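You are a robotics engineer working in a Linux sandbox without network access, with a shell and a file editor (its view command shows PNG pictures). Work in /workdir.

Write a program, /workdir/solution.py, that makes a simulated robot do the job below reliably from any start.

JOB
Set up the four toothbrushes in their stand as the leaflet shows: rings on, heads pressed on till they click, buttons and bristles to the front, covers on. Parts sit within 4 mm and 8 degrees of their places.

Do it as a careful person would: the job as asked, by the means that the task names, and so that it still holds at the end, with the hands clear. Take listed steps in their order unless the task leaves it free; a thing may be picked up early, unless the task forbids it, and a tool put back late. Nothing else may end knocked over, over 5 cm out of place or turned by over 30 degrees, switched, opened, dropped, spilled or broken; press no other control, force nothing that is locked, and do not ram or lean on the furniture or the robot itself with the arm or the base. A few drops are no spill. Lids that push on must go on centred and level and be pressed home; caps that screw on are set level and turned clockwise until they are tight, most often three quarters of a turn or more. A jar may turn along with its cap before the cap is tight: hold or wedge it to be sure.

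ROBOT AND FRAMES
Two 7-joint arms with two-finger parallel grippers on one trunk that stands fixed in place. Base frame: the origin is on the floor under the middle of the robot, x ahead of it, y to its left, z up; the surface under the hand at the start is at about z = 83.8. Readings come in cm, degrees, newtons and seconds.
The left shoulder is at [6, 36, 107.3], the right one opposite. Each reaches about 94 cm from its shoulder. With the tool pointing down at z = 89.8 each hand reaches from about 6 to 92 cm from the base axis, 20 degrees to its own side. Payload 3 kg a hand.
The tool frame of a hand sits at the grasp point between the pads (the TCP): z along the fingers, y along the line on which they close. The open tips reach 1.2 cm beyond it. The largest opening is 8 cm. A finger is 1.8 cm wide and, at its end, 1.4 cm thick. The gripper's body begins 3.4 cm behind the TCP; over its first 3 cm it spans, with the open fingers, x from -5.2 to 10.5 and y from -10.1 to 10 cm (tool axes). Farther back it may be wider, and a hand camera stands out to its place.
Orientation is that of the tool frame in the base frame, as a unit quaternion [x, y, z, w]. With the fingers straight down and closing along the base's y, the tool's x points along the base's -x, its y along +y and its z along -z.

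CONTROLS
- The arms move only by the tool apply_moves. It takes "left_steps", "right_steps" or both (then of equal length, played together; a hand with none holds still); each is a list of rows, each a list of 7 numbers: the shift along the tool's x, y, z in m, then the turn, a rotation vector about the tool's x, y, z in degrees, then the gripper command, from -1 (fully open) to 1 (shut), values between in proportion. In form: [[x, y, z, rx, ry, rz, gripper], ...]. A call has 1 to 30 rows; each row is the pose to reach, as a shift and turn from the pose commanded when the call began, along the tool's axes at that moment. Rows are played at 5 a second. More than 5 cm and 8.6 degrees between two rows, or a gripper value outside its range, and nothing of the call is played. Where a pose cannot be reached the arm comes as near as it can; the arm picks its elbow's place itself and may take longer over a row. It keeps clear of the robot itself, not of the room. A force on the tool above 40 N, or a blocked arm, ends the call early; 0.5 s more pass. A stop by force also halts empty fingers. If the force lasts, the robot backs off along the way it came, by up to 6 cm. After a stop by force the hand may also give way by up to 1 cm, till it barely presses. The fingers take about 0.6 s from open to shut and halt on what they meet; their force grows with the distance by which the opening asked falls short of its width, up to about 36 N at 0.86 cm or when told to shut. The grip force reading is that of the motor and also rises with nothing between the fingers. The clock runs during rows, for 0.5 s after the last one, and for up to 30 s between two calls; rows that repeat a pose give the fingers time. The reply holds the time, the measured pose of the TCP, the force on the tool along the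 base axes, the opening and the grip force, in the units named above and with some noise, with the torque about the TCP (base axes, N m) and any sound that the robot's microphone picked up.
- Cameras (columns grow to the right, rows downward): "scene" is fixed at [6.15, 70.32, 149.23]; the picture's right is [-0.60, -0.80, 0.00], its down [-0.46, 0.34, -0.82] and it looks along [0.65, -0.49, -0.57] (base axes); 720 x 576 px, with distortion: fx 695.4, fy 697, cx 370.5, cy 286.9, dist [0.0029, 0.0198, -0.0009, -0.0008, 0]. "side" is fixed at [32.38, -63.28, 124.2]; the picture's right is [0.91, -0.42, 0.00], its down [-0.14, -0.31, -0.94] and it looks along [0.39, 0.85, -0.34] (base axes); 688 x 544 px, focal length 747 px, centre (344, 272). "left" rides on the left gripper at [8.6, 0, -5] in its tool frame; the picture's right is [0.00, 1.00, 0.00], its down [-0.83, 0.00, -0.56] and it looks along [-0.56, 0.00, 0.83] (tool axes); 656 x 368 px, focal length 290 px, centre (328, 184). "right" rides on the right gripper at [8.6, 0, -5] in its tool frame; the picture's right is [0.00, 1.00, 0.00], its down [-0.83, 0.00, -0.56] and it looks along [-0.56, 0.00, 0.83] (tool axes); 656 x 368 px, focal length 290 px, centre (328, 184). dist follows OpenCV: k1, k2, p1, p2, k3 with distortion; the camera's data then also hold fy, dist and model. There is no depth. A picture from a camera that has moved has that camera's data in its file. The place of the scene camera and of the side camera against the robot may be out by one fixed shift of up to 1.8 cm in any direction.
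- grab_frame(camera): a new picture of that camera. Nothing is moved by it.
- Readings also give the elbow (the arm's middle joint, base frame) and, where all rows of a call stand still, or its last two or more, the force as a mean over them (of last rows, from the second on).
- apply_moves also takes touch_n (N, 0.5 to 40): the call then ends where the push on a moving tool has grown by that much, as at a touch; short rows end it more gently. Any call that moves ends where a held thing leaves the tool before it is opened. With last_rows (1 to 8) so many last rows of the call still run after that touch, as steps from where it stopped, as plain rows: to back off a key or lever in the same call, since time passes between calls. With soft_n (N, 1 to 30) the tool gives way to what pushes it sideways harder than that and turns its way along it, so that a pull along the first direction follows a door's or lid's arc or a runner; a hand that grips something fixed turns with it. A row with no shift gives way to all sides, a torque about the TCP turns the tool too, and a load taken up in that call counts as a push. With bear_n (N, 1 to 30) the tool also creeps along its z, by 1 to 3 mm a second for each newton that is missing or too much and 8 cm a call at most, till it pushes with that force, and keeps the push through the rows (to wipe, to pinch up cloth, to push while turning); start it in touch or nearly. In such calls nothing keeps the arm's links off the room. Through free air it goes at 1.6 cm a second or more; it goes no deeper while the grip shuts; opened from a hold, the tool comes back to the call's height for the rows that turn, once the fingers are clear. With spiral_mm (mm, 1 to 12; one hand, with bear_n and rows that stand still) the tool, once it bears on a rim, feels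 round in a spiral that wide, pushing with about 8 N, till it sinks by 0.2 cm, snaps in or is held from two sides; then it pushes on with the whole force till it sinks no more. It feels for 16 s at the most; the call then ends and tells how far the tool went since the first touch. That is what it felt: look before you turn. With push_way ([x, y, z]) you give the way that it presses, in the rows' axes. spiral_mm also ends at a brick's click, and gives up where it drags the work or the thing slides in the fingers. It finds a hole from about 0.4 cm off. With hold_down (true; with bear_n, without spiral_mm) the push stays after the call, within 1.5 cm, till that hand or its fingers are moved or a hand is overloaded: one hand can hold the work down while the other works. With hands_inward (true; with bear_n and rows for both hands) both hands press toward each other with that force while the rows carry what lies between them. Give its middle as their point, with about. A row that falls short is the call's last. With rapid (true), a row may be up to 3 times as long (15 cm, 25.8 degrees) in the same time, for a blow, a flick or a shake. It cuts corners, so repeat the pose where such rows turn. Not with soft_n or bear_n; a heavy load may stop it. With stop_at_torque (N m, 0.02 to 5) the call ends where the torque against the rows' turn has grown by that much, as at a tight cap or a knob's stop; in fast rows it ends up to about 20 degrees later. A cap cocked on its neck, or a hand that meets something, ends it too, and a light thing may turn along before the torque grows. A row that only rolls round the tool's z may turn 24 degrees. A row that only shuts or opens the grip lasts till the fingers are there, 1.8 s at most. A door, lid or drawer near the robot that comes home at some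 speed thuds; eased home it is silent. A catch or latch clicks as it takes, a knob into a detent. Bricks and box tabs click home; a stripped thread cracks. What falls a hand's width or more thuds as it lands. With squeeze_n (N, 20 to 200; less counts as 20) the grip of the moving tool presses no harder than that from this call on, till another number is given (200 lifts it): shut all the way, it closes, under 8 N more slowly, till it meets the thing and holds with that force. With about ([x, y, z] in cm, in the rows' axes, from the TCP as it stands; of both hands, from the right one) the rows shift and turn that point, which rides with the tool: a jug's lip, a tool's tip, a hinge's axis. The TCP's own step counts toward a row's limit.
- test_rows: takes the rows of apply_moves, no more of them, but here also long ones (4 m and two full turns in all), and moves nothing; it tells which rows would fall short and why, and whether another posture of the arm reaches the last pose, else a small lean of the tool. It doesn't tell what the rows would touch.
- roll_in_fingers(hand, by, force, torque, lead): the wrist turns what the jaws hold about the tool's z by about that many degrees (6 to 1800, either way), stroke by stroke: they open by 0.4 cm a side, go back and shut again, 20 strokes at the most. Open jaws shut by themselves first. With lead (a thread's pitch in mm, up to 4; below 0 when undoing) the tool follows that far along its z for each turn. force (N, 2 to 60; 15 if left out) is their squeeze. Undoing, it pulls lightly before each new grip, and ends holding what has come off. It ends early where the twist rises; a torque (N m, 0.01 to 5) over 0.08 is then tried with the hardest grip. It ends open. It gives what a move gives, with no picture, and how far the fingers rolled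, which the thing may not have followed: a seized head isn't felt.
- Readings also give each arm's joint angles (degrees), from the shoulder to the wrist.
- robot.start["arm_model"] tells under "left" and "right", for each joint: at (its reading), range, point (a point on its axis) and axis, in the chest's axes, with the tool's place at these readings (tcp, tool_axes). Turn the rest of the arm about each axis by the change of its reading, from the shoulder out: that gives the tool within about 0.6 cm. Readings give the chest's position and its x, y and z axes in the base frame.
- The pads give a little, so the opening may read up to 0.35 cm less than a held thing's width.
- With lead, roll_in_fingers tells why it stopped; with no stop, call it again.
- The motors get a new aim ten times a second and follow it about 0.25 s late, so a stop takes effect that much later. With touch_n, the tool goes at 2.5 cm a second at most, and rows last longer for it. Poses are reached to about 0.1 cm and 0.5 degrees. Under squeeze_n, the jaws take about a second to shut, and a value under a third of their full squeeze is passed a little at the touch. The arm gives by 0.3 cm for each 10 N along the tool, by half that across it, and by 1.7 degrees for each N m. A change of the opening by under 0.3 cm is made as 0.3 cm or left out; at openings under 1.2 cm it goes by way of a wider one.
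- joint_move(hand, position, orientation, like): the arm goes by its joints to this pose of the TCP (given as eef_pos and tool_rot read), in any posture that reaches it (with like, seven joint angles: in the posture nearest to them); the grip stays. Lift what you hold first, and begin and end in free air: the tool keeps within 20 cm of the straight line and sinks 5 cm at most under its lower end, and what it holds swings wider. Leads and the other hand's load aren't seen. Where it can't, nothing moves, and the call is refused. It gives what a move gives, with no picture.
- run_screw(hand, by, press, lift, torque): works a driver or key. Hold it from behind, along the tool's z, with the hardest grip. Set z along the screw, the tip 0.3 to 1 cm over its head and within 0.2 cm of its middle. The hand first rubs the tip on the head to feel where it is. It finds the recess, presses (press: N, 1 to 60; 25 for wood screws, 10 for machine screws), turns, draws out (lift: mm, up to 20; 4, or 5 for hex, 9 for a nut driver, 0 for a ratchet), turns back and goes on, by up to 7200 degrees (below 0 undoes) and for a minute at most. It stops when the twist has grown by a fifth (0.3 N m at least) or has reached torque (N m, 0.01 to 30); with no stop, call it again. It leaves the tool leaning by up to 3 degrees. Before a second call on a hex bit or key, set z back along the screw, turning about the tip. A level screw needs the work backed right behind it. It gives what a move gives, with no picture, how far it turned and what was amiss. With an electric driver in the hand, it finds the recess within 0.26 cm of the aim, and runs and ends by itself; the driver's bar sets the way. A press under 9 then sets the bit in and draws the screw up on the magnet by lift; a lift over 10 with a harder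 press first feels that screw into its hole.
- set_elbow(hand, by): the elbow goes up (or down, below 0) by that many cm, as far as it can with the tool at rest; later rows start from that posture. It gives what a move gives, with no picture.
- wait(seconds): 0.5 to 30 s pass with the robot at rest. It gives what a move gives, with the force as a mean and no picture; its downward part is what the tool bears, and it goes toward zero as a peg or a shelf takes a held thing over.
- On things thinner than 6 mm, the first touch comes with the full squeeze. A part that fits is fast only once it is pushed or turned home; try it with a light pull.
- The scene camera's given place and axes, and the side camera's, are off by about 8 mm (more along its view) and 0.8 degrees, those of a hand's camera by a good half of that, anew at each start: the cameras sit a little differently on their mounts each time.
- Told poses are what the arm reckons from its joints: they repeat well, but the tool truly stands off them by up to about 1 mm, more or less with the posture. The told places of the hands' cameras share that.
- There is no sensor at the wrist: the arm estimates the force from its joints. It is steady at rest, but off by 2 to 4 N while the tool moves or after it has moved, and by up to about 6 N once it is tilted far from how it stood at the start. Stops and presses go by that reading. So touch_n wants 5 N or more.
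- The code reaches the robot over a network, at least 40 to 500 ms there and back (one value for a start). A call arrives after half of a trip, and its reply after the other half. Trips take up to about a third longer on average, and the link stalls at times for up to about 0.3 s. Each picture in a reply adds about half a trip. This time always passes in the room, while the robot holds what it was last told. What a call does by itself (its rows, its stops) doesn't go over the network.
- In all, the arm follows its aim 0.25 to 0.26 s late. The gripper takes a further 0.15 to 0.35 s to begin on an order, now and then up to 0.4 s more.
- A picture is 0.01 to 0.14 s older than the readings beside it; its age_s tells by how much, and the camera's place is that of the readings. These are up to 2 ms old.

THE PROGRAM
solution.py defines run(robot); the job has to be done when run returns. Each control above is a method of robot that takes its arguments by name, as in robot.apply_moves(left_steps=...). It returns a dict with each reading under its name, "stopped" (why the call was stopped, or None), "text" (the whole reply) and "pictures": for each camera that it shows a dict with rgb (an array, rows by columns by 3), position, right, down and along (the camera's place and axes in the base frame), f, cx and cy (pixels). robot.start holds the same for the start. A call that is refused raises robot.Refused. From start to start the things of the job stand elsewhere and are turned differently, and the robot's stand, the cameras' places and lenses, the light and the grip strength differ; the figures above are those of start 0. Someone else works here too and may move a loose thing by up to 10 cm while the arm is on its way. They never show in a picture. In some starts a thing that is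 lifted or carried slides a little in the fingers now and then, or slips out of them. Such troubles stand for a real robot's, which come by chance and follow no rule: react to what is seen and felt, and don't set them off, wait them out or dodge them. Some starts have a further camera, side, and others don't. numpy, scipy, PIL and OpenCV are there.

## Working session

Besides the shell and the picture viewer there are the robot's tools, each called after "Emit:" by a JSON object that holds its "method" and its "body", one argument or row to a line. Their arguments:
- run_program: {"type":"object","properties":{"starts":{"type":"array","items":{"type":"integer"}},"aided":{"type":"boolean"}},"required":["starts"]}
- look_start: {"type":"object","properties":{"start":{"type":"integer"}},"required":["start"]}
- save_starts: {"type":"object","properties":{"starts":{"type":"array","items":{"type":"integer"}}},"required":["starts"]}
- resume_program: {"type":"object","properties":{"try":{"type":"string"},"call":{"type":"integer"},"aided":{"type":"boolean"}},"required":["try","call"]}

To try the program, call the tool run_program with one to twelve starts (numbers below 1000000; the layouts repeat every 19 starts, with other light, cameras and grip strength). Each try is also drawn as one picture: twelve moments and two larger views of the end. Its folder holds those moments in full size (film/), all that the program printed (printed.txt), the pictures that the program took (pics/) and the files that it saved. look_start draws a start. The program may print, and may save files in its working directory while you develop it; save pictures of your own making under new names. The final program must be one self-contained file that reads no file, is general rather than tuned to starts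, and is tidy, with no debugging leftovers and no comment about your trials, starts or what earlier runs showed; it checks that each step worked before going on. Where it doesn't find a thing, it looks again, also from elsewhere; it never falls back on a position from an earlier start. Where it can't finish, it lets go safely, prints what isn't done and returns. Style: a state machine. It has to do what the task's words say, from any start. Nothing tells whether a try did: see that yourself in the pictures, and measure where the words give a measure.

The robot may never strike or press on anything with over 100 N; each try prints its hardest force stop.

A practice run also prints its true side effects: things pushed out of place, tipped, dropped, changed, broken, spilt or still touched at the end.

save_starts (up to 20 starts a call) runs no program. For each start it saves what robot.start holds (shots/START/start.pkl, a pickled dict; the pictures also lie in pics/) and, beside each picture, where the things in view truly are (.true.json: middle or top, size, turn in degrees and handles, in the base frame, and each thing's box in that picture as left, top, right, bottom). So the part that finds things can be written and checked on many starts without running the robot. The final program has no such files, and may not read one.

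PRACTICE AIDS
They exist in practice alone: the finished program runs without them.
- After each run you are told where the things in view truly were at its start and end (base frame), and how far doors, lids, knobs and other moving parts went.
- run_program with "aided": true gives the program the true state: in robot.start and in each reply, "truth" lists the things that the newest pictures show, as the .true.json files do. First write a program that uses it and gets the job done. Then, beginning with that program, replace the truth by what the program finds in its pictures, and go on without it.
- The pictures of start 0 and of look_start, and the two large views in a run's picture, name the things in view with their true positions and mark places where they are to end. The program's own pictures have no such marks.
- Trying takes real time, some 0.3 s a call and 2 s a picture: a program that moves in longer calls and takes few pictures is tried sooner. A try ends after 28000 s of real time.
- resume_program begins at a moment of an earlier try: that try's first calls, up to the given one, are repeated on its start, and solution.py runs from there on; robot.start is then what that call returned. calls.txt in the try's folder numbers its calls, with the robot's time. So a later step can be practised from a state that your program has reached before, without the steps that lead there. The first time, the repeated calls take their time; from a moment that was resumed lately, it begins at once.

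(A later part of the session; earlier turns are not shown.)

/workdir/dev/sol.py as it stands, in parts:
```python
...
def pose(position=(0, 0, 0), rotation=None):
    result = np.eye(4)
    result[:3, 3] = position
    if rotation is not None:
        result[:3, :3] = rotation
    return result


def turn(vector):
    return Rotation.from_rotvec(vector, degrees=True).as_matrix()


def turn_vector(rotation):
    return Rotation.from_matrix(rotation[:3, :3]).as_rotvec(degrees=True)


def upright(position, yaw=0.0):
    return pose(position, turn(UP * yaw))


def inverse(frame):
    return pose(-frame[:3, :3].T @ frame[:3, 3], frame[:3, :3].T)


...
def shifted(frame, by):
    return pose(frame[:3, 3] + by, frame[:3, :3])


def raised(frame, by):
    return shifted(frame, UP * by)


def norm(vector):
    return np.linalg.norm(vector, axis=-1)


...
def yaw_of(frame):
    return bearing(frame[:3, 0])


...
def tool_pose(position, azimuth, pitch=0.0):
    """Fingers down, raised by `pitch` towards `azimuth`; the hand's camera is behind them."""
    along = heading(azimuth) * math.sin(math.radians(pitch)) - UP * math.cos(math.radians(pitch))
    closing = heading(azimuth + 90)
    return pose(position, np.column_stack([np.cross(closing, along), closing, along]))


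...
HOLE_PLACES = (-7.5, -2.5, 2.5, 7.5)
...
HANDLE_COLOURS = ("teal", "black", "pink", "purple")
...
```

View /workdir/view/a.png

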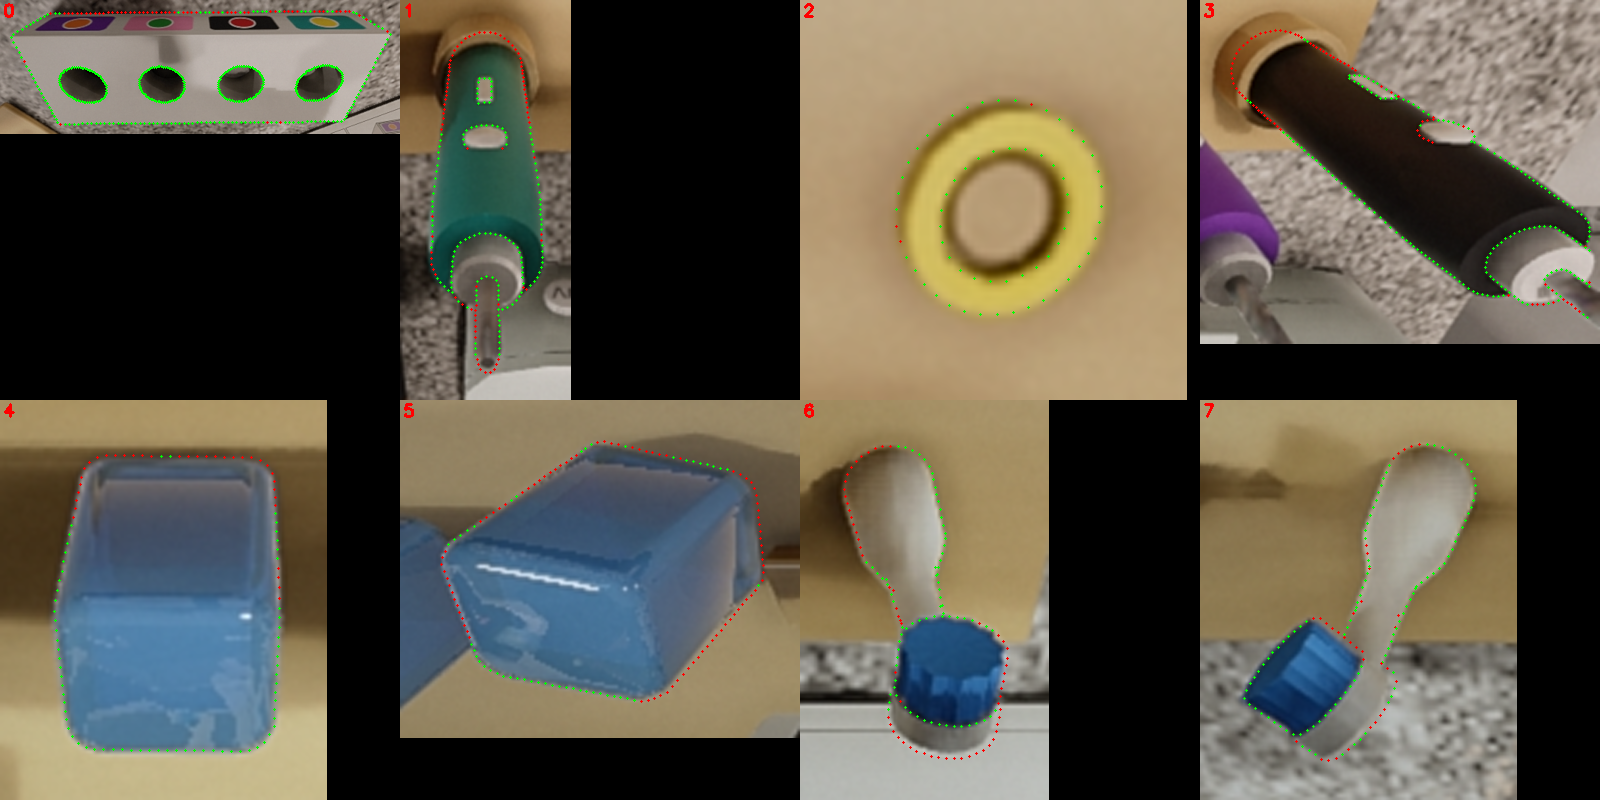

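View /workdir/start0/pics/000_scene.png

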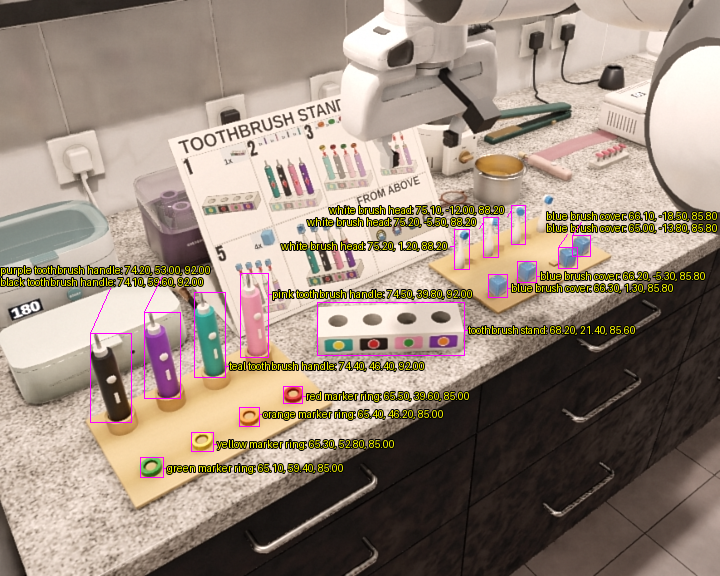

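```bash
cd /workdir && head -20 dev/truth.txt && cat solution.py
```

```text
== 0 [62.46, 21.26, 116.3] [58.06, -25.08, 116.97] [-0.0, -0.0, 107.3] ['scene', 'right', 'left', 'side'] [(695, (576, 720), 'radial'), (290, (368, 656), None), (290, (368, 656), None), (747, (544, 688), None)]
    blue brush cover [66.1, -18.5, 85.8] [2.3, 2.3, 2.5] -91.0 0 [84.6, 87.1] 
    blue brush cover [65.0, -13.8, 85.8] [2.3, 2.3, 2.5] 74.0 0 [84.6, 87.1] 
    blue brush cover [66.2, -5.3, 85.8] [2.3, 2.3, 2.5] -91.0 0 [84.6, 87.1] 
    blue brush cover [66.3, 1.3, 85.8] [2.3, 2.3, 2.5] -91.0 0 [84.6, 87.1] 
    pink toothbrush handle [74.5, 39.8, 92.0] [2.7, 2.7, 14.9] -89.0 0 [84.6, 99.5] 
    teal toothbrush handle [74.4, 46.4, 92.0] [2.7, 2.7, 14.9] -89.0 0 [84.6, 99.5] 
    purple toothbrush handle [74.2, 53.0, 92.0] [2.7, 2.7, 14.9] -89.0 0 [84.6, 99.5] 
    black toothbrush handle [74.1, 59.6, 92.0] [2.7, 2.7, 14.9] -89.0 0 [84.6, 99.5] 
    white brush head [75.1, -12.0, 88.2] [1.8, 1.9, 7.2] -121.0 0 [84.6, 91.8] 
    white brush head [75.2, -5.5, 88.2] [1.8, 1.9, 7.2] -51.0 0 [84.6, 91.8] 
    white brush head [75.2, 1.2, 88.2] [1.8, 1.9, 7.2] -91.0 0 [84.6, 91.8] 
    red marker ring [65.5, 39.6, 85.0] [2.5, 2.5, 0.8] -89.0 0 [84.6, 85.4] 
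    orange marker ring [65.4, 46.2, 85.0] [2.5, 2.5, 0.8] -89.0 0 [84.6, 85.4] 
    yellow marker ring [65.3, 52.8, 85.0] [2.5, 2.5, 0.8] -89.0 0 [84.6, 85.4] 
    green marker ring [65.1, 59.4, 85.0] [2.5, 2.5, 0.8] -89.0 0 [84.6, 85.4] 
    toothbrush stand [68.2, 21.4, 85.6] [20.8, 7.0, 3.6] -124.0 0 [83.8, 87.4] 
== 1 [41.58, 58.24, 110.66] [50.0, -38.3, 113.35] [0.0, -0.01, 107.31] ['scene', 'right', 'left', 'side'] [(717, (576, 720), 'radial'), (290, (368, 656), None), (290, (368, 656), None), (618, (544, 688), None)]
    blue brush cover [69.0, -31.1, 85.8] [2.3, 2.3, 2.5] -93.0 0 [84.6, 87.1] 
    blue brush cover [67.4, -26.0, 85.8] [2.3, 2.3, 2.5] -56.0 0 [84.6, 87.1] 
import sys, os, io, contextlib
sys.path.insert(0,'/workdir/dev')
from lib0 import *
def run(robot):
    b=Bot(robot)
    with open('moves.txt','w') as f, contextlib.redirect_stdout(f):
        b.move('right',[48,-45,112],tool_R(0,0))
        for p,az,t in(([64,54,108],0,0),([66,42,108],-45,0),([68,30,107],0,-25),([66,18,107],45,0),([66,10,108],0,15)):
            b.move('left',p,tool_R(az,t),step=4.5,turn=8,hold=2); b.snap('left','cal')
        b.move('left',[48,50,112],tool_R(0,0),step=4.5)
        for p,az,t in(([64,-30,107],0,0),([66,-20,106],45,0),([68,-12,105],0,-25),([66,-4,106],-45,0),([66,2,107],0,15)):
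            b.move('right',p,tool_R(az,t),step=4.5,turn=8,hold=2); b.snap('right','cal')
    b.save()
```

```bash
cd /workdir && cat > dev/lib1.py <<'EOF'
import sys,pickle,math; sys.path.insert(0,'/workdir/dev')
from sol import *
np.set_printoptions(precision=2,suppress=True,linewidth=170)
class B:
    def __init__(s,robot):
        s.r=robot; s.last=robot.start; s.log=[]; s.grip={h:(-1. if robot.start[h+'_finger_gap']>7.8 else 1. if robot.start[h+'_finger_force']>15 else 1-robot.start[h+'_finger_gap']/4) for h in('left','right')}; s.n=0; s.truth=robot.start.get('truth',[]); s.quiet=False
    def tool(s,h): return pose(s.last[h+'_eef_pos'],Rotation.from_quat(s.last[h+'_tool_rot']).as_matrix())
    def play(s,h,poses,tag='',grips=None,**k):
        inv=inverse(s.tool(h)); rows=[]
        for i,p in enumerate(poses):
            d=inv@p; rows.append([float(x) for x in [*(d[:3,3]/100),*turn_vector(d),s.grip[h] if grips is None else grips[i]]])
        r=s.r.apply_moves(**{h+'_steps':rows},**k); s.last=r; s.n+=1
        t=s.tool(h)
        if tag: print(f"[{s.n}] {tag} t={r['time']} pos",t[:3,3],'err',t[:3,3]-poses[-1][:3,3],turn_vector(t@inverse(poses[-1])),'F',r[h+'_ft_force'],'M',r[h+'_moment'],'gap',r[h+'_finger_gap'],r[h+'_finger_force'],'stop',r['stopped'])
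        extra={k:v for k,v in r.items() if not k.startswith(('left_','right_','chest')) and k not in('time','stopped','text','pictures','truth')}
        if extra: print('    extra',extra)
        if k and tag: print('    text:',' | '.join(l for l in r['text'].split('\n') if not l.startswith(('left_','right_','chest','time','truth')))[:600])
        return r
    def go(s,h,target,tag='',step=4.,deg=7.5,hold=1,gap=None,**k):
        if gap is not None: s.grip[h]=1-gap/4
        t=s.tool(h); d=target[:3,3]-t[:3,3]; w=turn_vector(target@inverse(t))
        n=max(1,math.ceil(1.5*max(norm(d)/step,norm(w)/deg)))
        P=[pose(t[:3,3]+d*u,turn(w*u)@t[:3,:3]) for u in [(lambda x:x*x*(3-2*x))(i/n) for i in range(1,n+1)]+[1]*hold]
        while len(P)>30: s.play(h,P[:28],**k); P=P[28:]
        return s.play(h,P,tag,**k)
    def exact(s,h,target,tag=''):
        s.go(h,target,hold=2); return s.go(h,target,tag,hold=1)
    def line(s,h,by,n,tag='',hold=0,**k):
        t=s.tool(h); return s.play(h,[shifted(t,np.array(by,float)*min(i,n)/n) for i in range(1,n+1+hold)],tag,**k)
    def jaws(s,h,gap,tag='',n=1,**k):
        s.grip[h]=1-gap/4; return s.play(h,[s.tool(h)]*n,tag,**k)
    def snap(s,cam,tag='',*names):
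        r=s.r.grab_frame(camera=cam); s.n+=1
        e=dict(s.last); e.update(r); e.update(tag=tag,cam=cam); s.log.append(e); s.truth=r.get('truth',[])
        for t in s.truth:
            if any(n in t['name'] for n in names): print('      >',tag,t['name'],t['centre'],t['yaw'],t['tilt'],t['foot_top_z'])
        pickle.dump(s.log,open('log.pkl','wb'))
        return e
def find(T,name): return [t for t in T if name in t['name']]
def tframe(t): return upright([t['centre'][0],t['centre'][1],t['foot_top_z'][0]],t['yaw']-90)
EOF
cat > solution.py <<'EOF'
import sys; sys.path.insert(0,'/workdir/dev')
from lib1 import *
def run(robot):
    b=B(robot); T=robot.start['truth']; h='left'
    S=tframe(find(T,'stand')[0])
    b.go('right',tool_pose([50,-35,112],0))
    for k,(c,off) in enumerate(zip(HANDLE_COLOURS,(0,0.15,0.3,0))):
        P=tframe(find(T,c)[0]); G=tool_pose(P[:3,3]+[0,0,11.6],yaw_of(P)+180); rel=inverse(P)@G
        b.go(h,raised(G,18 if k else 8),gap=5); b.exact(h,raised(G,6),'above '+c)
        b.go(h,G,'at',step=2,hold=2); b.jaws(h,0,'shut',n=2); 
        if k==0: b.snap(h,'shut',c)
        b.line(h,[0,0,3],6,'lift3',hold=1); b.snap(h,'lifted',c); b.go(h,raised(G,18))
        H=S@upright([off,HOLE_PLACES[k],3.6]); A=H@rel
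        b.go(h,raised(A,16)); b.exact(h,raised(A,0.6),'over hole'); b.snap(h,'over',c)
        b.line(h,[0,0,-4.5],18,'down',touch_n=8); b.snap(h,'down',c,'stand')
        if b.tool(h)[2,3]>A[2,3]-1:
            b.play(h,[b.tool(h)]*3,'spiral',bear_n=10,spiral_mm=5); b.snap(h,'spiral',c,'stand')
        b.jaws(h,4.5,'open',n=3); b.line(h,[0,0,8],4,'up'); b.snap(h,'after',c,'stand')
        b.line(h,[0,0,10],4)
EOF
```

```text
(no output)
```

Emit:
{"method": "run_program", "body": {
  "starts": [0],
  "aided": true
}}

```text
start 0: the program ran to its end; ended at 125 s after 76 calls; force stops 0; side effects: none; picture: runs/006_start0/film.png
truly, at the start (base frame, cm): toothbrush stand middle [68.2, 21.4, 85.6], turned -124.0 degrees; teal toothbrush handle middle [74.4, 46.4, 92.0], turned -89.0 degrees; yellow marker ring middle [65.3, 52.8, 85.0], turned -89.0 degrees; blue brush cover middle [66.3, 1.3, 85.8], turned -91.0 degrees; black toothbrush handle middle [74.1, 59.6, 92.0], turned -89.0 degrees; red marker ring middle [65.5, 39.6, 85.0], turned -89.0 degrees; blue brush cover middle [66.2, -5.3, 85.8], turned -91.0 degrees; pink toothbrush handle middle [74.5, 39.8, 92.0], turned -89.0 degrees; green marker ring middle [65.1, 59.4, 85.0], turned -89.0 degrees; blue brush cover middle [65.0, -13.8, 85.8], turned 74.0 degrees; purple toothbrush handle middle [74.2, 53.0, 92.0], turned -89.0 degrees; orange marker ring middle [65.4, 46.2, 85.0], turned -89.0 degrees; blue brush cover middle [66.1, -18.5, 85.8], turned -91.0 degrees; white brush head middle [75.2, 1.2, 88.2], turned -91.0 degrees; white brush head middle [75.2, -5.5, 88.2], turned -51.0 degrees; white brush head middle [75.1, -12.0, 88.2], turned -121.0 degrees
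truly, at the end (base frame, cm): toothbrush stand middle [68.2, 21.4, 85.6], turned -124.0 degrees; teal toothbrush handle middle [72.4, 27.6, 92.1], turned -124.0 degrees; yellow marker ring middle [65.3, 52.8, 85.0], turned -89.0 degrees; blue brush cover middle [66.3, 1.3, 85.8], turned -91.0 degrees; black toothbrush handle middle [69.6, 23.5, 92.1], turned -124.0 degrees; red marker ring middle [65.5, 39.6, 85.0], turned -89.0 degrees; blue brush cover middle [66.2, -5.3, 85.8], turned -91.0 degrees; pink toothbrush handle middle [66.9, 19.3, 92.1], turned -123.0 degrees; green marker ring middle [65.1, 59.4, 85.0], turned -89.0 degrees; blue brush cover middle [65.0, -13.8, 85.8], turned 74.0 degrees; purple toothbrush handle middle [64.0, 15.1, 92.1], turned -124.0 degrees; orange marker ring middle [65.4, 46.2, 85.0], turned -89.0 degrees; blue brush cover middle [66.1, -18.5, 85.8], turned -91.0 degrees; white brush head middle [75.2, 1.2, 88.2], turned -91.0 degrees; white brush head middle [75.2, -5.5, 88.2], turned -51.0 degrees; white brush head middle [75.1, -12.0, 88.2], turned -121.0 degrees
rn about the tool's z of": [210.0, -150.0]}
[64] lift3 t=106.5 pos [74.13 53.04 99.23] err [-0.02 -0.02 -0.01] [0. 0. 0.] F [-0.6, -0.7, -1.1] M [0.01, 0.1, -0.15] gap 2.45 36.3 stop None
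    extra {"left joints allow a turn about the tool's z of": [210.0, -140.0]}
      > lifted purple toothbrush handle [74.2, 53.0, 95.1] -89.0 0 [87.6, 102.5]
    extra {"left joints allow a turn about the tool's z of": [200.0, -140.0]}
    extra {"left joints allow a turn about the tool's z of": [200.0, -130.0]}
    extra {"left joints allow a turn about the tool's z of": [230.0, -130.0]}
[69] over hole t=115.9 pos [64.05 15.11 99.54] err [ 0.04 -0.07 -0.06] [-0.19  0.54  0.03] F [-0.3, 0.6, -1.3] M [-0.06, 0.0, -0.04] gap 2.45 36.4 stop None
    extra {"left joints allow a turn about the tool's z of": [230.0, -130.0]}
      > over purple toothbrush handle [64.1, 15.0, 95.4] -124.0 1 [87.9, 102.9]
[71] down t=120.0 pos [64.05 15.2  96.31] err [0.   0.09 1.27] [ 0.3  -0.21 -0.  ] F [-0.3, 0.1, -0.2] M [-0.05, -0.03, -0.05] gap 2.45 35.8 stop stopped in row 16 (left hand): the force on the tool changed by as much as was asked; the commanded pose now lies on the row's line, as far along as the tool got
    extra {"left joints allow a turn about the tool's z of": [230.0, -140.0], 'stopped in row 16 (left hand)': "the force on the tool changed by as much as was asked; the commanded pose now lies on the row's line, as far along as the tool got"}
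    text: left joints allow a turn about the tool's z of: [230.0, -140.0] | stopped in row 16 (left hand): the force on the tool changed by as much as was asked; the commanded pose now lies on the row's line, as far along as the tool got
      > down toothbrush stand [68.2, 21.4, 85.6] -124.0 0 [83.8, 87.4]
      > down purple toothbrush handle [64.1, 15.1, 92.2] -124.0 0 [84.7, 99.6]
[73] open t=121.8 pos [64.05 15.2  96.31] err [0. 0. 0.] [0. 0. 0.] F [-0.6, -0.2, 0.2] M [-0.08, 0.01, -0.05] gap 4.46 0.0 stop None
    extra {"left joints allow a turn about the tool's z of": [230.0, -140.0]}
[74] up t=123.2 pos [ 64.02  15.22 104.22] err [-0.03  0.02 -0.09] [0. 0. 0.] F [-1.6, 0.4, -0.4] M [-0.19, 0.06, 0.01] gap 4.46 0.0 stop None
    extra {"left joints allow a turn about the tool's z of": [200.0, -130.0]}
      > after toothbrush stand [68.2, 21.4, 85.6] -124.0 0 [83.8, 87.4]
      > after purple toothbrush handle [64.0, 15.1, 92.1] -124.0 0 [84.7, 99.6]
    extra {"left joints allow a turn about the tool's z of": [200.0, -130.0]}
```

```bash
cd /workdir && sed -i "s/if not k.startswith(('left_','right_','chest')) and/if not k.startswith(('left','right','chest','stopped')) and/; s/l.startswith(('left_','right_','chest','time','truth'))/l.startswith(('left_','right_','left joints','right joints','chest','time','truth','stopped in'))/" dev/lib1.py && grep -v "extra {" runs/006_start0/printed.txt | grep -v "text: left joints" | cut -c1-210
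```

```text
[4] above teal t=7.4 pos [ 74.44  46.43 102.18] err [ 0.04  0.03 -0.02] [ 0.   -0.34 -0.2 ] F [-0.4, -0.4, 0.3] M [0.09, -0.17, -0.07] gap 5.0 0.1 stop None
[5] at t=9.4 pos [74.35 46.42 96.23] err [-0.05  0.02  0.03] [0.11 0.12 0.26] F [0.0, -0.5, 1.1] M [0.05, 0.1, 0.01] gap 5.0 0.1 stop None
[6] shut t=10.9 pos [74.35 46.42 96.24] err [0.   0.   0.01] [0. 0. 0.] F [0.0, -0.4, 1.2] M [0.06, 0.09, 0.0] gap 2.45 35.8 stop None
      > shut teal toothbrush handle [74.4, 46.4, 92.0] -89.0 0 [84.6, 99.5]
[8] lift3 t=13.1 pos [74.31 46.42 99.2 ] err [-0.04  0.   -0.04] [0. 0. 0.] F [0.3, -0.1, -1.3] M [-0.03, 0.01, -0.27] gap 2.45 36.0 stop None
      > lifted teal toothbrush handle [74.3, 46.4, 95.0] -89.0 0 [87.6, 102.5]
[13] over hole t=20.9 pos [72.44 27.65 99.64] err [0.05 0.03 0.04] [-0.03 -0.11 -0.19] F [-0.2, -0.9, -1.2] M [0.08, -0.08, -0.04] gap 2.45 36.2 stop None
      > over teal toothbrush handle [72.5, 27.6, 95.4] -124.0 0 [88.0, 102.9]
[15] down t=24.9 pos [72.4  27.63 96.36] err [-0.04 -0.02  1.22] [ 0.11 -0.03  0.  ] F [-0.9, -1.1, 0.2] M [0.16, -0.23, -0.05] gap 2.45 36.4 stop stopped in row 16 (left hand): the force on the tool changed by
      > down toothbrush stand [68.2, 21.4, 85.6] -124.0 0 [83.8, 87.4]
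      > down teal toothbrush handle [72.4, 27.6, 92.2] -124.0 0 [84.7, 99.6]
[17] open t=26.7 pos [72.4  27.62 96.35] err [ 0.   -0.01 -0.01] [0. 0. 0.] F [-1.1, -1.3, 0.3] M [0.14, -0.21, -0.06] gap 4.46 0.1 stop None
[18] up t=28.1 pos [ 72.35  27.67 104.34] err [-0.05  0.05 -0.01] [0. 0. 0.] F [-0.4, -1.4, 0.4] M [0.11, -0.07, -0.01] gap 4.46 0.1 stop None
      > after toothbrush stand [68.2, 21.4, 85.6] -124.0 0 [83.8, 87.4]
      > after teal toothbrush handle [72.4, 27.6, 92.1] -124.0 0 [84.7, 99.6]
[23] above black t=36.2 pos [ 74.18  59.67 102.21] err [0.08 0.07 0.01] [-0.34 -0.   -0.2 ] F [0.3, -0.8, 0.4] M [0.11, -0.18, -0.01] gap 5.04 0.2 stop None
[24] at t=38.2 pos [74.06 59.54 96.21] err [-0.04 -0.06  0.01] [-0.34 -0.12 -0.2 ] F [-0.2, -1.1, 0.9] M [-0.04, -0.1, -0.07] gap 5.04 0.1 stop None
[25] shut t=39.8 pos [74.05 59.54 96.22] err [-0.01  0.    0.01] [-0.    0.    0.34] F [-0.2, -1.0, 0.8] M [-0.18, -0.01, -0.03] gap 2.45 35.9 stop None
[26] lift3 t=41.8 pos [74.01 59.57 99.17] err [-0.04  0.03 -0.05] [0. 0. 0.] F [-1.4, -1.2, -1.0] M [-0.03, -0.16, 0.01] gap 2.45 35.5 stop None
      > lifted black toothbrush handle [74.1, 59.5, 95.0] -89.0 0 [87.6, 102.5]
[31] over hole t=50.8 pos [69.49 23.52 99.59] err [ 0.02 -0.04 -0.01] [-0.21 -0.3   0.17] F [-0.4, -0.2, 0.3] M [-0.06, -0.06, -0.11] gap 2.45 35.9 stop None
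      > over black toothbrush handle [69.6, 23.5, 95.4] -124.0 1 [88.0, 102.9]
[33] down t=54.9 pos [69.52 23.58 96.33] err [0.03 0.06 1.24] [-0.08  0.14 -0.  ] F [0.4, -0.9, 1.2] M [0.14, -0.19, -0.09] gap 2.45 36.4 stop stopped in row 17 (left hand): the force on the tool changed by as 
      > down toothbrush stand [68.2, 21.4, 85.6] -124.0 0 [83.8, 87.4]
      > down black toothbrush handle [69.6, 23.5, 92.2] -124.0 0 [84.7, 99.6]
[35] open t=56.7 pos [69.47 23.58 96.33] err [-0.05  0.    0.  ] [0. 0. 0.] F [0.0, -0.3, 0.8] M [-0.01, -0.15, -0.01] gap 4.46 0.0 stop None
[36] up t=58.1 pos [ 69.44  23.59 104.25] err [-0.03  0.01 -0.08] [0. 0. 0.] F [-1.1, -0.1, -0.1] M [-0.09, -0.14, -0.06] gap 4.46 0.0 stop None
      > after toothbrush stand [68.2, 21.4, 85.6] -124.0 0 [83.8, 87.4]
      > after black toothbrush handle [69.6, 23.6, 92.1] -124.0 0 [84.7, 99.6]
[41] above pink t=64.9 pos [ 74.45  39.83 102.25] err [-0.05  0.03  0.05] [-0.    0.11  0.15] F [0.0, -0.2, 1.1] M [-0.05, 0.11, -0.14] gap 4.97 0.1 stop None
[42] at t=66.9 pos [74.55 39.77 96.17] err [ 0.05 -0.03 -0.03] [ 0.12 -0.46  0.15] F [-0.2, 0.1, 0.2] M [-0.07, 0.01, -0.06] gap 4.97 0.1 stop None
[43] shut t=68.3 pos [74.55 39.77 96.18] err [0.   0.   0.01] [-0.11 -0.   -0.  ] F [-0.2, 0.0, 0.2] M [-0.1, 0.01, -0.07] gap 2.45 36.1 stop None
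[44] lift3 t=70.4 pos [74.53 39.79 99.1 ] err [-0.02  0.02 -0.08] [0.11 0.   0.  ] F [-0.5, -0.5, -1.1] M [-0.12, -0.02, -0.21] gap 2.45 35.7 stop None
      > lifted pink toothbrush handle [74.5, 39.8, 95.0] -89.0 0 [87.5, 102.4]
[49] over hole t=78.4 pos [66.58 19.42 99.64] err [ 0.03 -0.08  0.04] [-0.37  0.35  0.03] F [-0.1, -0.2, -1.8] M [0.09, 0.0, -0.1] gap 2.45 35.7 stop None
      > over pink toothbrush handle [66.5, 19.5, 95.5] -124.0 1 [88.0, 103.0]
[51] down t=80.3 pos [66.61 19.41 98.93] err [ 0.03 -0.01  3.79] [ 0.11 -0.03 -0.11] F [-0.5, -0.5, -0.2] M [-0.02, -0.13, -0.11] gap 2.45 35.9 stop stopped in row 6 (left hand): the force on the tool changed b
      > down toothbrush stand [68.2, 21.4, 85.6] -124.0 0 [83.8, 87.4]
      > down pink toothbrush handle [66.5, 19.4, 94.8] -124.0 1 [87.4, 102.3]
[53] spiral t=89.4 pos [66.82 19.58 96.26] err [ 0.21  0.17 -2.67] [-0.38 -0.84  0.37] F [-0.3, 0.6, 0.8] M [0.04, -0.19, -0.12] gap 2.45 35.5 stop stopped in row 3 (left hand): it sank and bears again, or is h
      > spiral toothbrush stand [68.2, 21.4, 85.6] -124.0 0 [83.8, 87.4]
      > spiral pink toothbrush handle [66.8, 19.5, 92.2] -123.0 2 [84.7, 99.7]
[55] open t=91.4 pos [66.82 19.58 96.26] err [0. 0. 0.] [0. 0. 0.] F [-0.5, 0.5, 0.1] M [0.0, -0.17, -0.12] gap 4.46 0.2 stop None
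[56] up t=93.0 pos [ 66.85  19.6  104.28] err [0.03 0.02 0.02] [0. 0. 0.] F [-0.3, 0.5, 0.5] M [-0.15, -0.13, -0.18] gap 4.46 0.0 stop None
      > after toothbrush stand [68.2, 21.4, 85.6] -124.0 0 [83.8, 87.4]
      > after pink toothbrush handle [66.9, 19.3, 92.1] -123.0 0 [84.7, 99.6]
[61] above purple t=101.0 pos [ 74.24  53.03 102.25] err [0.04 0.03 0.05] [-0.23 -0.12  0.15] F [-0.3, -1.1, 0.6] M [0.1, 0.05, -0.11] gap 4.97 0.0 stop None
[62] at t=103.0 pos [74.15 53.05 96.23] err [-0.05  0.05  0.03] [0.23 0.35 0.15] F [0.5, -0.9, 0.0] M [0.18, 0.21, -0.18] gap 4.97 0.1 stop None
[63] shut t=104.4 pos [74.15 53.06 96.24] err [0.   0.01 0.01] [0. 0. 0.] F [0.5, -0.6, 0.2] M [0.18, 0.2, -0.16] gap 2.45 35.9 stop None
[64] lift3 t=106.5 pos [74.13 53.04 99.23] err [-0.02 -0.02 -0.01] [0. 0. 0.] F [-0.6, -0.7, -1.1] M [0.01, 0.1, -0.15] gap 2.45 36.3 stop None
      > lifted purple toothbrush handle [74.2, 53.0, 95.1] -89.0 0 [87.6, 102.5]
[69] over hole t=115.9 pos [64.05 15.11 99.54] err [ 0.04 -0.07 -0.06] [-0.19  0.54  0.03] F [-0.3, 0.6, -1.3] M [-0.06, 0.0, -0.04] gap 2.45 36.4 stop None
      > over purple toothbrush handle [64.1, 15.0, 95.4] -124.0 1 [87.9, 102.9]
[71] down t=120.0 pos [64.05 15.2  96.31] err [0.   0.09 1.27] [ 0.3  -0.21 -0.  ] F [-0.3, 0.1, -0.2] M [-0.05, -0.03, -0.05] gap 2.45 35.8 stop stopped in row 16 (left hand): the force on the tool changed by 
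      > down toothbrush stand [68.2, 21.4, 85.6] -124.0 0 [83.8, 87.4]
      > down purple toothbrush handle [64.1, 15.1, 92.2] -124.0 0 [84.7, 99.6]
[73] open t=121.8 pos [64.05 15.2  96.31] err [0. 0. 0.] [0. 0. 0.] F [-0.6, -0.2, 0.2] M [-0.08, 0.01, -0.05] gap 4.46 0.0 stop None
[74] up t=123.2 pos [ 64.02  15.22 104.22] err [-0.03  0.02 -0.09] [0. 0. 0.] F [-1.6, 0.4, -0.4] M [-0.19, 0.06, 0.01] gap 4.46 0.0 stop None
      > after toothbrush stand [68.2, 21.4, 85.6] -124.0 0 [83.8, 87.4]
      > after purple toothbrush handle [64.0, 15.1, 92.1] -124.0 0 [84.7, 99.6]
```

```bash
cd /workdir && cat > solution.py <<'EOF'
import sys; sys.path.insert(0,'/workdir/dev')
from lib1 import *
def run(robot):
    b=B(robot); h='left'
    b.go(h,tool_pose([55,35,115],0)); T=b.snap('scene')['truth']
    S=tframe(find(T,'stand')[0])
    for k,(c,off) in enumerate(zip(RING_COLOURS,(0,0.12,0.25,0.4))):
        P=tframe(find(T,c+' marker')[0]); G=tool_pose(P[:3,3]+[0,0,1.3],0); rel=inverse(upright(P[:3,3],180))@G
        b.go(h,raised(G,20),gap=4.5); b.go(h,raised(G,4),hold=2); b.snap(h,'above',)
        b.go(h,G,'at '+c,step=2,hold=2); b.jaws(h,0,'shut',n=2,squeeze_n=20 if k%2 else 200); 
        b.line(h,[0,0,3],6,'lift3',hold=1); b.snap(h,'lifted',c+' marker'); b.go(h,raised(G,20))
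        H=S@upright([off,HOLE_PLACES[k],0.9+11.9]); A=H@rel
        b.go(h,raised(A,6)); b.go(h,raised(A,3.6),'over',hold=2); b.snap(h,'over',c+' marker')
        b.line(h,[0,0,-4.5],18,'down',touch_n=6); b.snap(h,'down',c+' marker',HANDLE_COLOURS[k])
        if b.tool(h)[2,3]>A[2,3]+.4:
            b.play(h,[b.tool(h)]*3,'spiral',bear_n=10,spiral_mm=4); b.snap(h,'spiral',c+' marker',HANDLE_COLOURS[k])
        b.jaws(h,4,'open',n=3); b.line(h,[0,0,6],4); b.snap(h,'after',c+' marker',HANDLE_COLOURS[k])
        b.line(h,[0,0,3],2)
EOF
```

```text
(no output)
```

Emit:
{"method": "resume_program", "body": {
  "try": "006_start0",
  "call": 76,
  "aided": true
}}

```text
start 0: the program ran to its end; ended at 250 s after 72 calls; force stops 0; side effects: none; picture: runs/007_start0/film.png
truly, at the start (base frame, cm): toothbrush stand middle [68.2, 21.4, 85.6], turned -124.0 degrees; teal toothbrush handle middle [74.4, 46.4, 92.0], turned -89.0 degrees; yellow marker ring middle [65.3, 52.8, 85.0], turned -89.0 degrees; blue brush cover middle [66.3, 1.3, 85.8], turned -91.0 degrees; black toothbrush handle middle [74.1, 59.6, 92.0], turned -89.0 degrees; red marker ring middle [65.5, 39.6, 85.0], turned -89.0 degrees; blue brush cover middle [66.2, -5.3, 85.8], turned -91.0 degrees; pink toothbrush handle middle [74.5, 39.8, 92.0], turned -89.0 degrees; green marker ring middle [65.1, 59.4, 85.0], turned -89.0 degrees; blue brush cover middle [65.0, -13.8, 85.8], turned 74.0 degrees; purple toothbrush handle middle [74.2, 53.0, 92.0], turned -89.0 degrees; orange marker ring middle [65.4, 46.2, 85.0], turned -89.0 degrees; blue brush cover middle [66.1, -18.5, 85.8], turned -91.0 degrees; white brush head middle [75.2, 1.2, 88.2], turned -91.0 degrees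; white brush head middle [75.2, -5.5, 88.2], turned -51.0 degrees; white brush head middle [75.1, -12.0, 88.2], turned -121.0 degrees
truly, at the end (base frame, cm): toothbrush stand middle [68.2, 21.4, 85.6], turned -124.0 degrees; teal toothbrush handle middle [72.4, 27.6, 92.1], turned -124.0 degrees; yellow marker ring middle [72.4, 27.6, 97.1], turned -123.0 degrees; blue brush cover middle [66.3, 1.3, 85.8], turned -91.0 degrees; black toothbrush handle middle [69.6, 23.5, 92.1], turned -124.0 degrees; red marker ring middle [69.5, 23.5, 97.1], turned -123.0 degrees; blue brush cover middle [66.2, -5.3, 85.8], turned -91.0 degrees; pink toothbrush handle middle [66.9, 19.3, 92.1], turned -123.0 degrees; green marker ring middle [66.9, 19.4, 97.1], turned -123.0 degrees; blue brush cover middle [65.0, -13.8, 85.8], turned 74.0 degrees; purple toothbrush handle middle [64.1, 15.2, 92.1], turned -124.0 degrees; orange marker ring middle [64.1, 15.2, 97.1], turned -121.0 degrees; blue brush cover middle [66.1, -18.5, 85.8], turned -91.0 degrees; white brush head middle [75.2, 1.2, 88.2], turned -91.0 degrees; white brush head middle [75.2, -5.5, 88.2], turned -51.0 degrees; white brush head middle [75.1, -12.0, 88.2], turned -121.0 degrees
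nded pose now lies on the row's line, as far along as the tool got
    text: 
      > down pink toothbrush handle [66.9, 19.4, 92.2] -123.0 0 [84.7, 99.6]
      > down green marker ring [66.8, 19.4, 97.1] -123.0 1 [96.7, 97.5]
[50] open t=202.9 pos [66.61 19.44 98.03] err [-0.11 -0.06  0.01] [0.28 0.51 0.  ] F [0.1, -0.7, 0.6] M [0.06, 0.02, -0.09] gap 4.0 0.2 stop None
      > after pink toothbrush handle [66.9, 19.3, 92.1] -123.0 0 [84.7, 99.6]
      > after green marker ring [66.9, 19.4, 97.1] -123.0 0 [96.7, 97.5]
[57] at orange t=212.8 pos [65.42 46.17 85.87] err [ 0.02 -0.03 -0.03] [ 0.   -0.23  0.  ] F [-0.7, 0.1, 0.9] M [-0.08, -0.11, -0.15] gap 4.5 0.1 stop None
[58] shut t=214.8 pos [65.42 46.17 85.88] err [0.   0.   0.01] [0. 0. 0.] F [-0.8, 0.1, 0.9] M [-0.08, -0.12, -0.15] gap 2.45 17.3 stop None
    text: 
[59] lift3 t=216.8 pos [65.36 46.15 88.89] err [-0.06 -0.02  0.01] [0. 0. 0.] F [-0.6, -0.7, -0.6] M [0.06, -0.06, -0.15] gap 2.45 17.0 stop None
      > lifted orange marker ring [65.3, 46.1, 88.0] -89.0 0 [87.6, 88.4]
[63] over t=223.7 pos [ 63.69  15.43 101.57] err [0.02 0.02 0.07] [-0.08  0.14 -0.33] F [0.0, -0.8, 1.3] M [0.13, 0.09, -0.26] gap 2.45 17.2 stop None
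      > over orange marker ring [63.6, 15.5, 100.7] -123.0 0 [100.3, 101.1]
[65] down t=227.3 pos [63.74 15.4  98.66] err [ 0.05 -0.03  1.59] [ 0.14  0.08 -0.  ] F [0.2, 0.2, 0.4] M [0.18, 0.0, -0.14] gap 2.45 17.8 stop stopped in row 14 (left hand): the force on the tool changed by as much as was asked; the commanded pose now lies on the row's line, as far along as the tool got
    text: 
      > down purple toothbrush handle [64.0, 15.1, 92.1] -124.0 0 [84.7, 99.6]
      > down orange marker ring [63.7, 15.4, 97.9] -124.0 9 [97.2, 98.5]
[67] spiral t=244.7 pos [63.8  15.42 98.12] err [ 0.06  0.02 -0.54] [ 0.04 -0.25  1.09] F [0.3, -0.3, 8.5] M [-0.07, 0.18, -0.1] gap 2.45 17.7 stop None
    extra {'the left tool went since the first touch': [0.06, 0.0, -0.49]}
    text: the left tool went since the first touch: [0.06, 0.0, -0.49]
      > spiral purple toothbrush handle [64.1, 15.2, 92.1] -124.0 0 [84.7, 99.6]
      > spiral orange marker ring [63.8, 15.4, 97.6] -124.0 25 [96.7, 98.5]
[69] open t=247.2 pos [63.79 15.44 98.13] err [-0.01  0.02  0.01] [0. 0. 0.] F [0.2, -0.2, -0.5] M [0.01, 0.03, -0.04] gap 4.03 0.2 stop None
      > after purple toothbrush handle [64.1, 15.2, 92.1] -124.0 0 [84.7, 99.6]
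      > after orange marker ring [64.1, 15.2, 97.1] -121.0 0 [96.7, 97.5]
```

```bash
cd /workdir && grep -v "text: *$" runs/007_start0/printed.txt | sed 's/stop stopped in row \([0-9]*\) (left hand): \(.\{25\}\).*/STOP \1 \2/; s/ M \[[^]]*\]//' | grep -v "after\|lift3\| at \|open" | cut -c1-190 | head -34
cat > solution.py <<'EOF'
import sys; sys.path.insert(0,'/workdir/dev')
from lib1 import *
def run(robot):
    b=B(robot); h='right'
    b.go('left',tool_pose([50,50,115],0)); b.go(h,tool_pose([55,-25,115],0)); T=b.snap('scene')['truth']
    S=tframe(find(T,'stand')[0]); heads=sorted(find(T,'brush head'),key=lambda t:-t['centre'][1])
    for k,(t,off,dyaw) in enumerate(zip(heads,(0,0.12,0.3),(0,10,0))):
        P=tframe(t); P=P@pose([-.06,0,0]); G=tool_pose(P[:3,3]+[0,0,4.4],yaw_of(P)+180); rel=inverse(P)@G
        b.go(h,raised(G,22),gap=3.5,squeeze_n=200); b.go(h,raised(G,6),hold=2); b.snap(h,'above',)
        b.go(h,G,'at',step=2,hold=2); b.jaws(h,0,'shut',n=2); 
        b.line(h,[0,0,1],6,'lift1',hold=2); b.line(h,[0,0,3],6,'lift4',hold=1); b.snap(h,'lifted','head'); b.go(h,raised(G,22))
        H=S@upright([off,HOLE_PLACES[k],0.9+12.7],dyaw); A=H@rel
        b.go(h,raised(A,5)); b.go(h,raised(A,2.7),'over',hold=2); b.snap(h,'over','head')
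        b.line(h,[0,0,-3.5],14,'down',touch_n=6); b.snap(h,'down','head',HANDLE_COLOURS[k])
        if b.tool(h)[2,3]>A[2,3]+1.5:
            b.play(h,[b.tool(h)]*3,'spiral',bear_n=10,spiral_mm=4); b.snap(h,'spiral','head',HANDLE_COLOURS[k])
        for i in range(10):
            r=b.line(h,[0,0,-.2],2,'push',hold=3); print('     ',[l for l in r['text'].split('\n') if 'sound' in l or 'heard' in l or 'click' in l])
            if r['right_ft_force'][2]>30 or r['stopped']: break
        b.snap(h,'pushed','head',HANDLE_COLOURS[k])
        b.line(h,[0,0,.8],4,'ease',hold=2)
        b.jaws(h,3.5,'open',n=3); b.line(h,[0,0,6],4); b.snap(h,'after','head',HANDLE_COLOURS[k])
EOF
```

```text
[7] shut t=136.3 pos [65.34 52.81 85.95] err [0.   0.01 0.01] [-0.    0.    0.34] F [0.1, 0.0, 0.2] gap 2.41 36.2 stop None
      > lifted yellow marker ring [65.2, 52.8, 88.0] -89.0 0 [87.6, 88.4]
[12] over t=144.7 pos [ 72.42  27.71 101.53] err [0.03 0.09 0.03] [-0.08  0.14 -0.19] F [-0.6, -0.4, 0.6] gap 2.41 36.2 stop None
      > over yellow marker ring [72.3, 27.7, 100.6] -123.0 0 [100.2, 101.0]
[14] down t=148.8 pos [72.48 27.62 98.01] err [ 0.06 -0.09  0.98] [-0.   -0.   -0.11] F [-1.1, 0.6, -0.3] gap 2.41 35.7 STOP 17 the force on the tool cha
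      > down teal toothbrush handle [72.4, 27.6, 92.2] -124.0 0 [84.7, 99.6]
      > down yellow marker ring [72.4, 27.7, 97.1] -123.0 0 [96.7, 97.5]
[24] shut t=161.7 pos [65.51 39.68 85.92] err [0.   0.   0.01] [0. 0. 0.] F [-1.1, -0.1, 0.0] gap 2.45 17.3 stop None
      > lifted red marker ring [65.5, 39.6, 88.0] -89.0 0 [87.6, 88.4]
[29] over t=169.5 pos [ 69.48  23.53 101.52] err [-0.02 -0.01  0.02] [-0.22  0.07  0.06] F [-0.1, 0.0, 0.3] gap 2.45 17.2 stop None
      > over red marker ring [69.5, 23.5, 100.6] -123.0 0 [100.2, 101.0]
[31] down t=173.7 pos [69.53 23.56 97.98] err [0.05 0.03 0.96] [0. 0. 0.] F [-1.0, 0.1, 1.5] gap 2.45 17.7 STOP 17 the force on the tool cha
      > down black toothbrush handle [69.6, 23.5, 92.1] -124.0 0 [84.7, 99.6]
      > down red marker ring [69.5, 23.5, 97.1] -123.0 0 [96.7, 97.5]
[41] shut t=187.6 pos [65.03 59.42 85.94] err [0.   0.   0.01] [0. 0. 0.] F [-0.5, 0.5, -0.3] gap 2.41 36.3 stop None
      > lifted green marker ring [65.1, 59.4, 88.0] -89.0 0 [87.6, 88.4]
[46] over t=197.0 pos [ 66.62  19.47 101.49] err [ 0.03  0.   -0.01] [-0.29 -0.15  0.06] F [-0.1, -0.1, -0.6] gap 2.41 36.0 stop None
      > over green marker ring [66.7, 19.4, 100.6] -123.0 1 [100.2, 101.0]
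[48] down t=201.2 pos [66.72 19.5  98.02] err [0.1  0.03 1.03] [ 0.15 -0.29 -0.03] F [0.2, -0.6, 0.4] gap 2.41 36.2 STOP 17 the force on the tool cha
      > down pink toothbrush handle [66.9, 19.4, 92.2] -123.0 0 [84.7, 99.6]
      > down green marker ring [66.8, 19.4, 97.1] -123.0 1 [96.7, 97.5]
[58] shut t=214.8 pos [65.42 46.17 85.88] err [0.   0.   0.01] [0. 0. 0.] F [-0.8, 0.1, 0.9] gap 2.45 17.3 stop None
      > lifted orange marker ring [65.3, 46.1, 88.0] -89.0 0 [87.6, 88.4]
[63] over t=223.7 pos [ 63.69  15.43 101.57] err [0.02 0.02 0.07] [-0.08  0.14 -0.33] F [0.0, -0.8, 1.3] gap 2.45 17.2 stop None
      > over orange marker ring [63.6, 15.5, 100.7] -123.0 0 [100.3, 101.1]
[65] down t=227.3 pos [63.74 15.4  98.66] err [ 0.05 -0.03  1.59] [ 0.14  0.08 -0.  ] F [0.2, 0.2, 0.4] gap 2.45 17.8 STOP 14 the force on the tool cha
      > down purple toothbrush handle [64.0, 15.1, 92.1] -124.0 0 [84.7, 99.6]
      > down orange marker ring [63.7, 15.4, 97.9] -124.0 9 [97.2, 98.5]
[67] spiral t=244.7 pos [63.8  15.42 98.12] err [ 0.06  0.02 -0.54] [ 0.04 -0.25  1.09] F [0.3, -0.3, 8.5] gap 2.45 17.7 stop None
    extra {'the left tool went since the first touch': [0.06, 0.0, -0.49]}
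    text: the left tool went since the first touch: [0.06, 0.0, -0.49]
      > spiral purple toothbrush handle [64.1, 15.2, 92.1] -124.0 0 [84.7, 99.6]
      > spiral orange marker ring [63.8, 15.4, 97.6] -124.0 25 [96.7, 98.5]
```

Emit:
{"method": "resume_program", "body": {
  "try": "007_start0",
  "call": 148,
  "aided": true
}}

```text
start 0: the program ran to its end; ended at 410 s after 94 calls; force stops 0; side effects: none; picture: runs/008_start0/film.png
truly, at the start (base frame, cm): toothbrush stand middle [68.2, 21.4, 85.6], turned -124.0 degrees; teal toothbrush handle middle [74.4, 46.4, 92.0], turned -89.0 degrees; yellow marker ring middle [65.3, 52.8, 85.0], turned -89.0 degrees; blue brush cover middle [66.3, 1.3, 85.8], turned -91.0 degrees; black toothbrush handle middle [74.1, 59.6, 92.0], turned -89.0 degrees; red marker ring middle [65.5, 39.6, 85.0], turned -89.0 degrees; blue brush cover middle [66.2, -5.3, 85.8], turned -91.0 degrees; pink toothbrush handle middle [74.5, 39.8, 92.0], turned -89.0 degrees; green marker ring middle [65.1, 59.4, 85.0], turned -89.0 degrees; blue brush cover middle [65.0, -13.8, 85.8], turned 74.0 degrees; purple toothbrush handle middle [74.2, 53.0, 92.0], turned -89.0 degrees; orange marker ring middle [65.4, 46.2, 85.0], turned -89.0 degrees; blue brush cover middle [66.1, -18.5, 85.8], turned -91.0 degrees; white brush head middle [75.2, 1.2, 88.2], turned -91.0 degrees; white brush head middle [75.2, -5.5, 88.2], turned -51.0 degrees; white brush head middle [75.1, -12.0, 88.2], turned -121.0 degrees
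truly, at the end (base frame, cm): toothbrush stand middle [68.2, 21.4, 85.6], turned -124.0 degrees; teal toothbrush handle middle [72.4, 27.6, 92.1], turned -124.0 degrees; yellow marker ring middle [72.4, 27.6, 97.1], turned -123.0 degrees; blue brush cover middle [66.3, 1.3, 85.8], turned -91.0 degrees; black toothbrush handle middle [69.6, 23.5, 92.1], turned -124.0 degrees; red marker ring middle [69.5, 23.5, 97.1], turned -123.0 degrees; blue brush cover middle [66.2, -5.3, 85.8], turned -91.0 degrees; pink toothbrush handle middle [66.9, 19.3, 92.1], turned -123.0 degrees; green marker ring middle [66.9, 19.4, 97.1], turned -123.0 degrees; blue brush cover middle [65.1, -13.8, 85.8], turned 74.0 degrees; purple toothbrush handle middle [64.1, 15.2, 92.1], turned -124.0 degrees; orange marker ring middle [64.1, 15.2, 97.1], turned -121.0 degrees; blue brush cover middle [66.1, -18.5, 85.8], turned -91.0 degrees; white brush head middle [73.8, 7.4, 84.9], turned 15.0 degrees; white brush head middle [73.7, 0.7, 88.2], turned -64.0 degrees; white brush head middle [68.9, 9.5, 87.4], turned -122.0 degrees
 white brush head [73.7, 0.7, 88.2] -64.0 0 [84.6, 91.8]
      > spiral white brush head [69.0, 9.4, 95.4] -122.0 1 [91.8, 99.0]
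[80] push t=390.5 pos [69.04  9.39 95.97] err [ 0.01  0.   -0.05] [0. 0. 0.] F [0.3, -0.7, 0.0] M [0.15, 0.1, -0.02] gap 0.72 35.7 stop None
      []
[81] push t=392.1 pos [69.02  9.4  95.78] err [-0.02  0.01  0.01] [0. 0. 0.] F [-0.3, -0.9, 0.4] M [0.18, -0.06, 0.05] gap 0.72 35.9 stop None
      []
[82] push t=393.7 pos [69.03  9.36 95.54] err [ 0.01 -0.04 -0.04] [0. 0. 0.] F [-0.2, -0.6, 0.6] M [0.27, -0.2, 0.05] gap 0.72 36.1 stop None
      []
[83] push t=395.3 pos [69.04  9.41 95.44] err [0.01 0.05 0.1 ] [0. 0. 0.] F [0.1, 0.6, 0.0] M [0.05, -0.23, 0.06] gap 0.72 35.8 stop None
      []
[84] push t=396.9 pos [69.04  9.4  95.2 ] err [ 0.   -0.01 -0.04] [0. 0. 0.] F [-0.5, -0.3, -0.3] M [0.06, -0.03, 0.02] gap 0.72 36.4 stop None
      []
[85] push t=398.6 pos [69.05  9.42 94.97] err [ 0.01  0.02 -0.03] [0. 0. 0.] F [-0.5, -0.8, 0.1] M [0.12, -0.11, 0.06] gap 0.72 36.2 stop None
      []
[86] push t=400.2 pos [69.07  9.42 94.76] err [ 0.02  0.   -0.01] [0. 0. 0.] F [0.2, -1.3, -0.4] M [0.08, -0.1, 0.07] gap 0.72 36.3 stop None
      []
[87] push t=401.8 pos [69.07  9.4  94.53] err [ 0.   -0.02 -0.03] [0. 0. 0.] F [0.2, -0.7, -0.3] M [0.05, -0.15, -0.07] gap 0.72 35.8 stop None
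      []
[88] push t=403.4 pos [69.08  9.4  94.34] err [0.01 0.   0.01] [0. 0. 0.] F [-0.6, -0.7, 0.9] M [0.24, -0.11, 0.01] gap 0.72 36.1 stop None
      []
[89] push t=405.0 pos [69.08  9.42 94.22] err [0.   0.02 0.08] [0. 0. 0.] F [0.1, -1.2, 0.9] M [0.27, -0.11, 0.01] gap 0.72 36.1 stop None
      []
      > pushed pink toothbrush handle [66.9, 19.3, 92.1] -123.0 0 [84.7, 99.6]
      > pushed white brush head [73.8, 7.4, 84.9] 15.0 102 [83.3, 86.6]
      > pushed white brush head [73.7, 0.7, 88.2] -64.0 0 [84.6, 91.8]
      > pushed white brush head [69.0, 9.4, 93.3] -122.0 1 [89.7, 96.9]
[91] ease t=407.0 pos [69.05  9.43 94.91] err [-0.03  0.01 -0.11] [0. 0. 0.] F [0.1, -0.8, 1.0] M [0.04, -0.1, -0.05] gap 0.72 36.4 stop None
[92] open t=408.6 pos [69.06  9.43 95.04] err [0.01 0.   0.13] [0. 0. 0.] F [0.1, -0.8, -0.1] M [0.05, -0.08, 0.02] gap 3.53 0.0 stop None
      > after pink toothbrush handle [66.9, 19.3, 92.1] -123.0 0 [84.7, 99.6]
      > after white brush head [73.8, 7.4, 84.9] 15.0 102 [83.3, 86.6]
      > after white brush head [73.7, 0.7, 88.2] -64.0 0 [84.6, 91.8]
      > after white brush head [68.9, 9.5, 87.4] -122.0 0 [83.8, 91.0]
```

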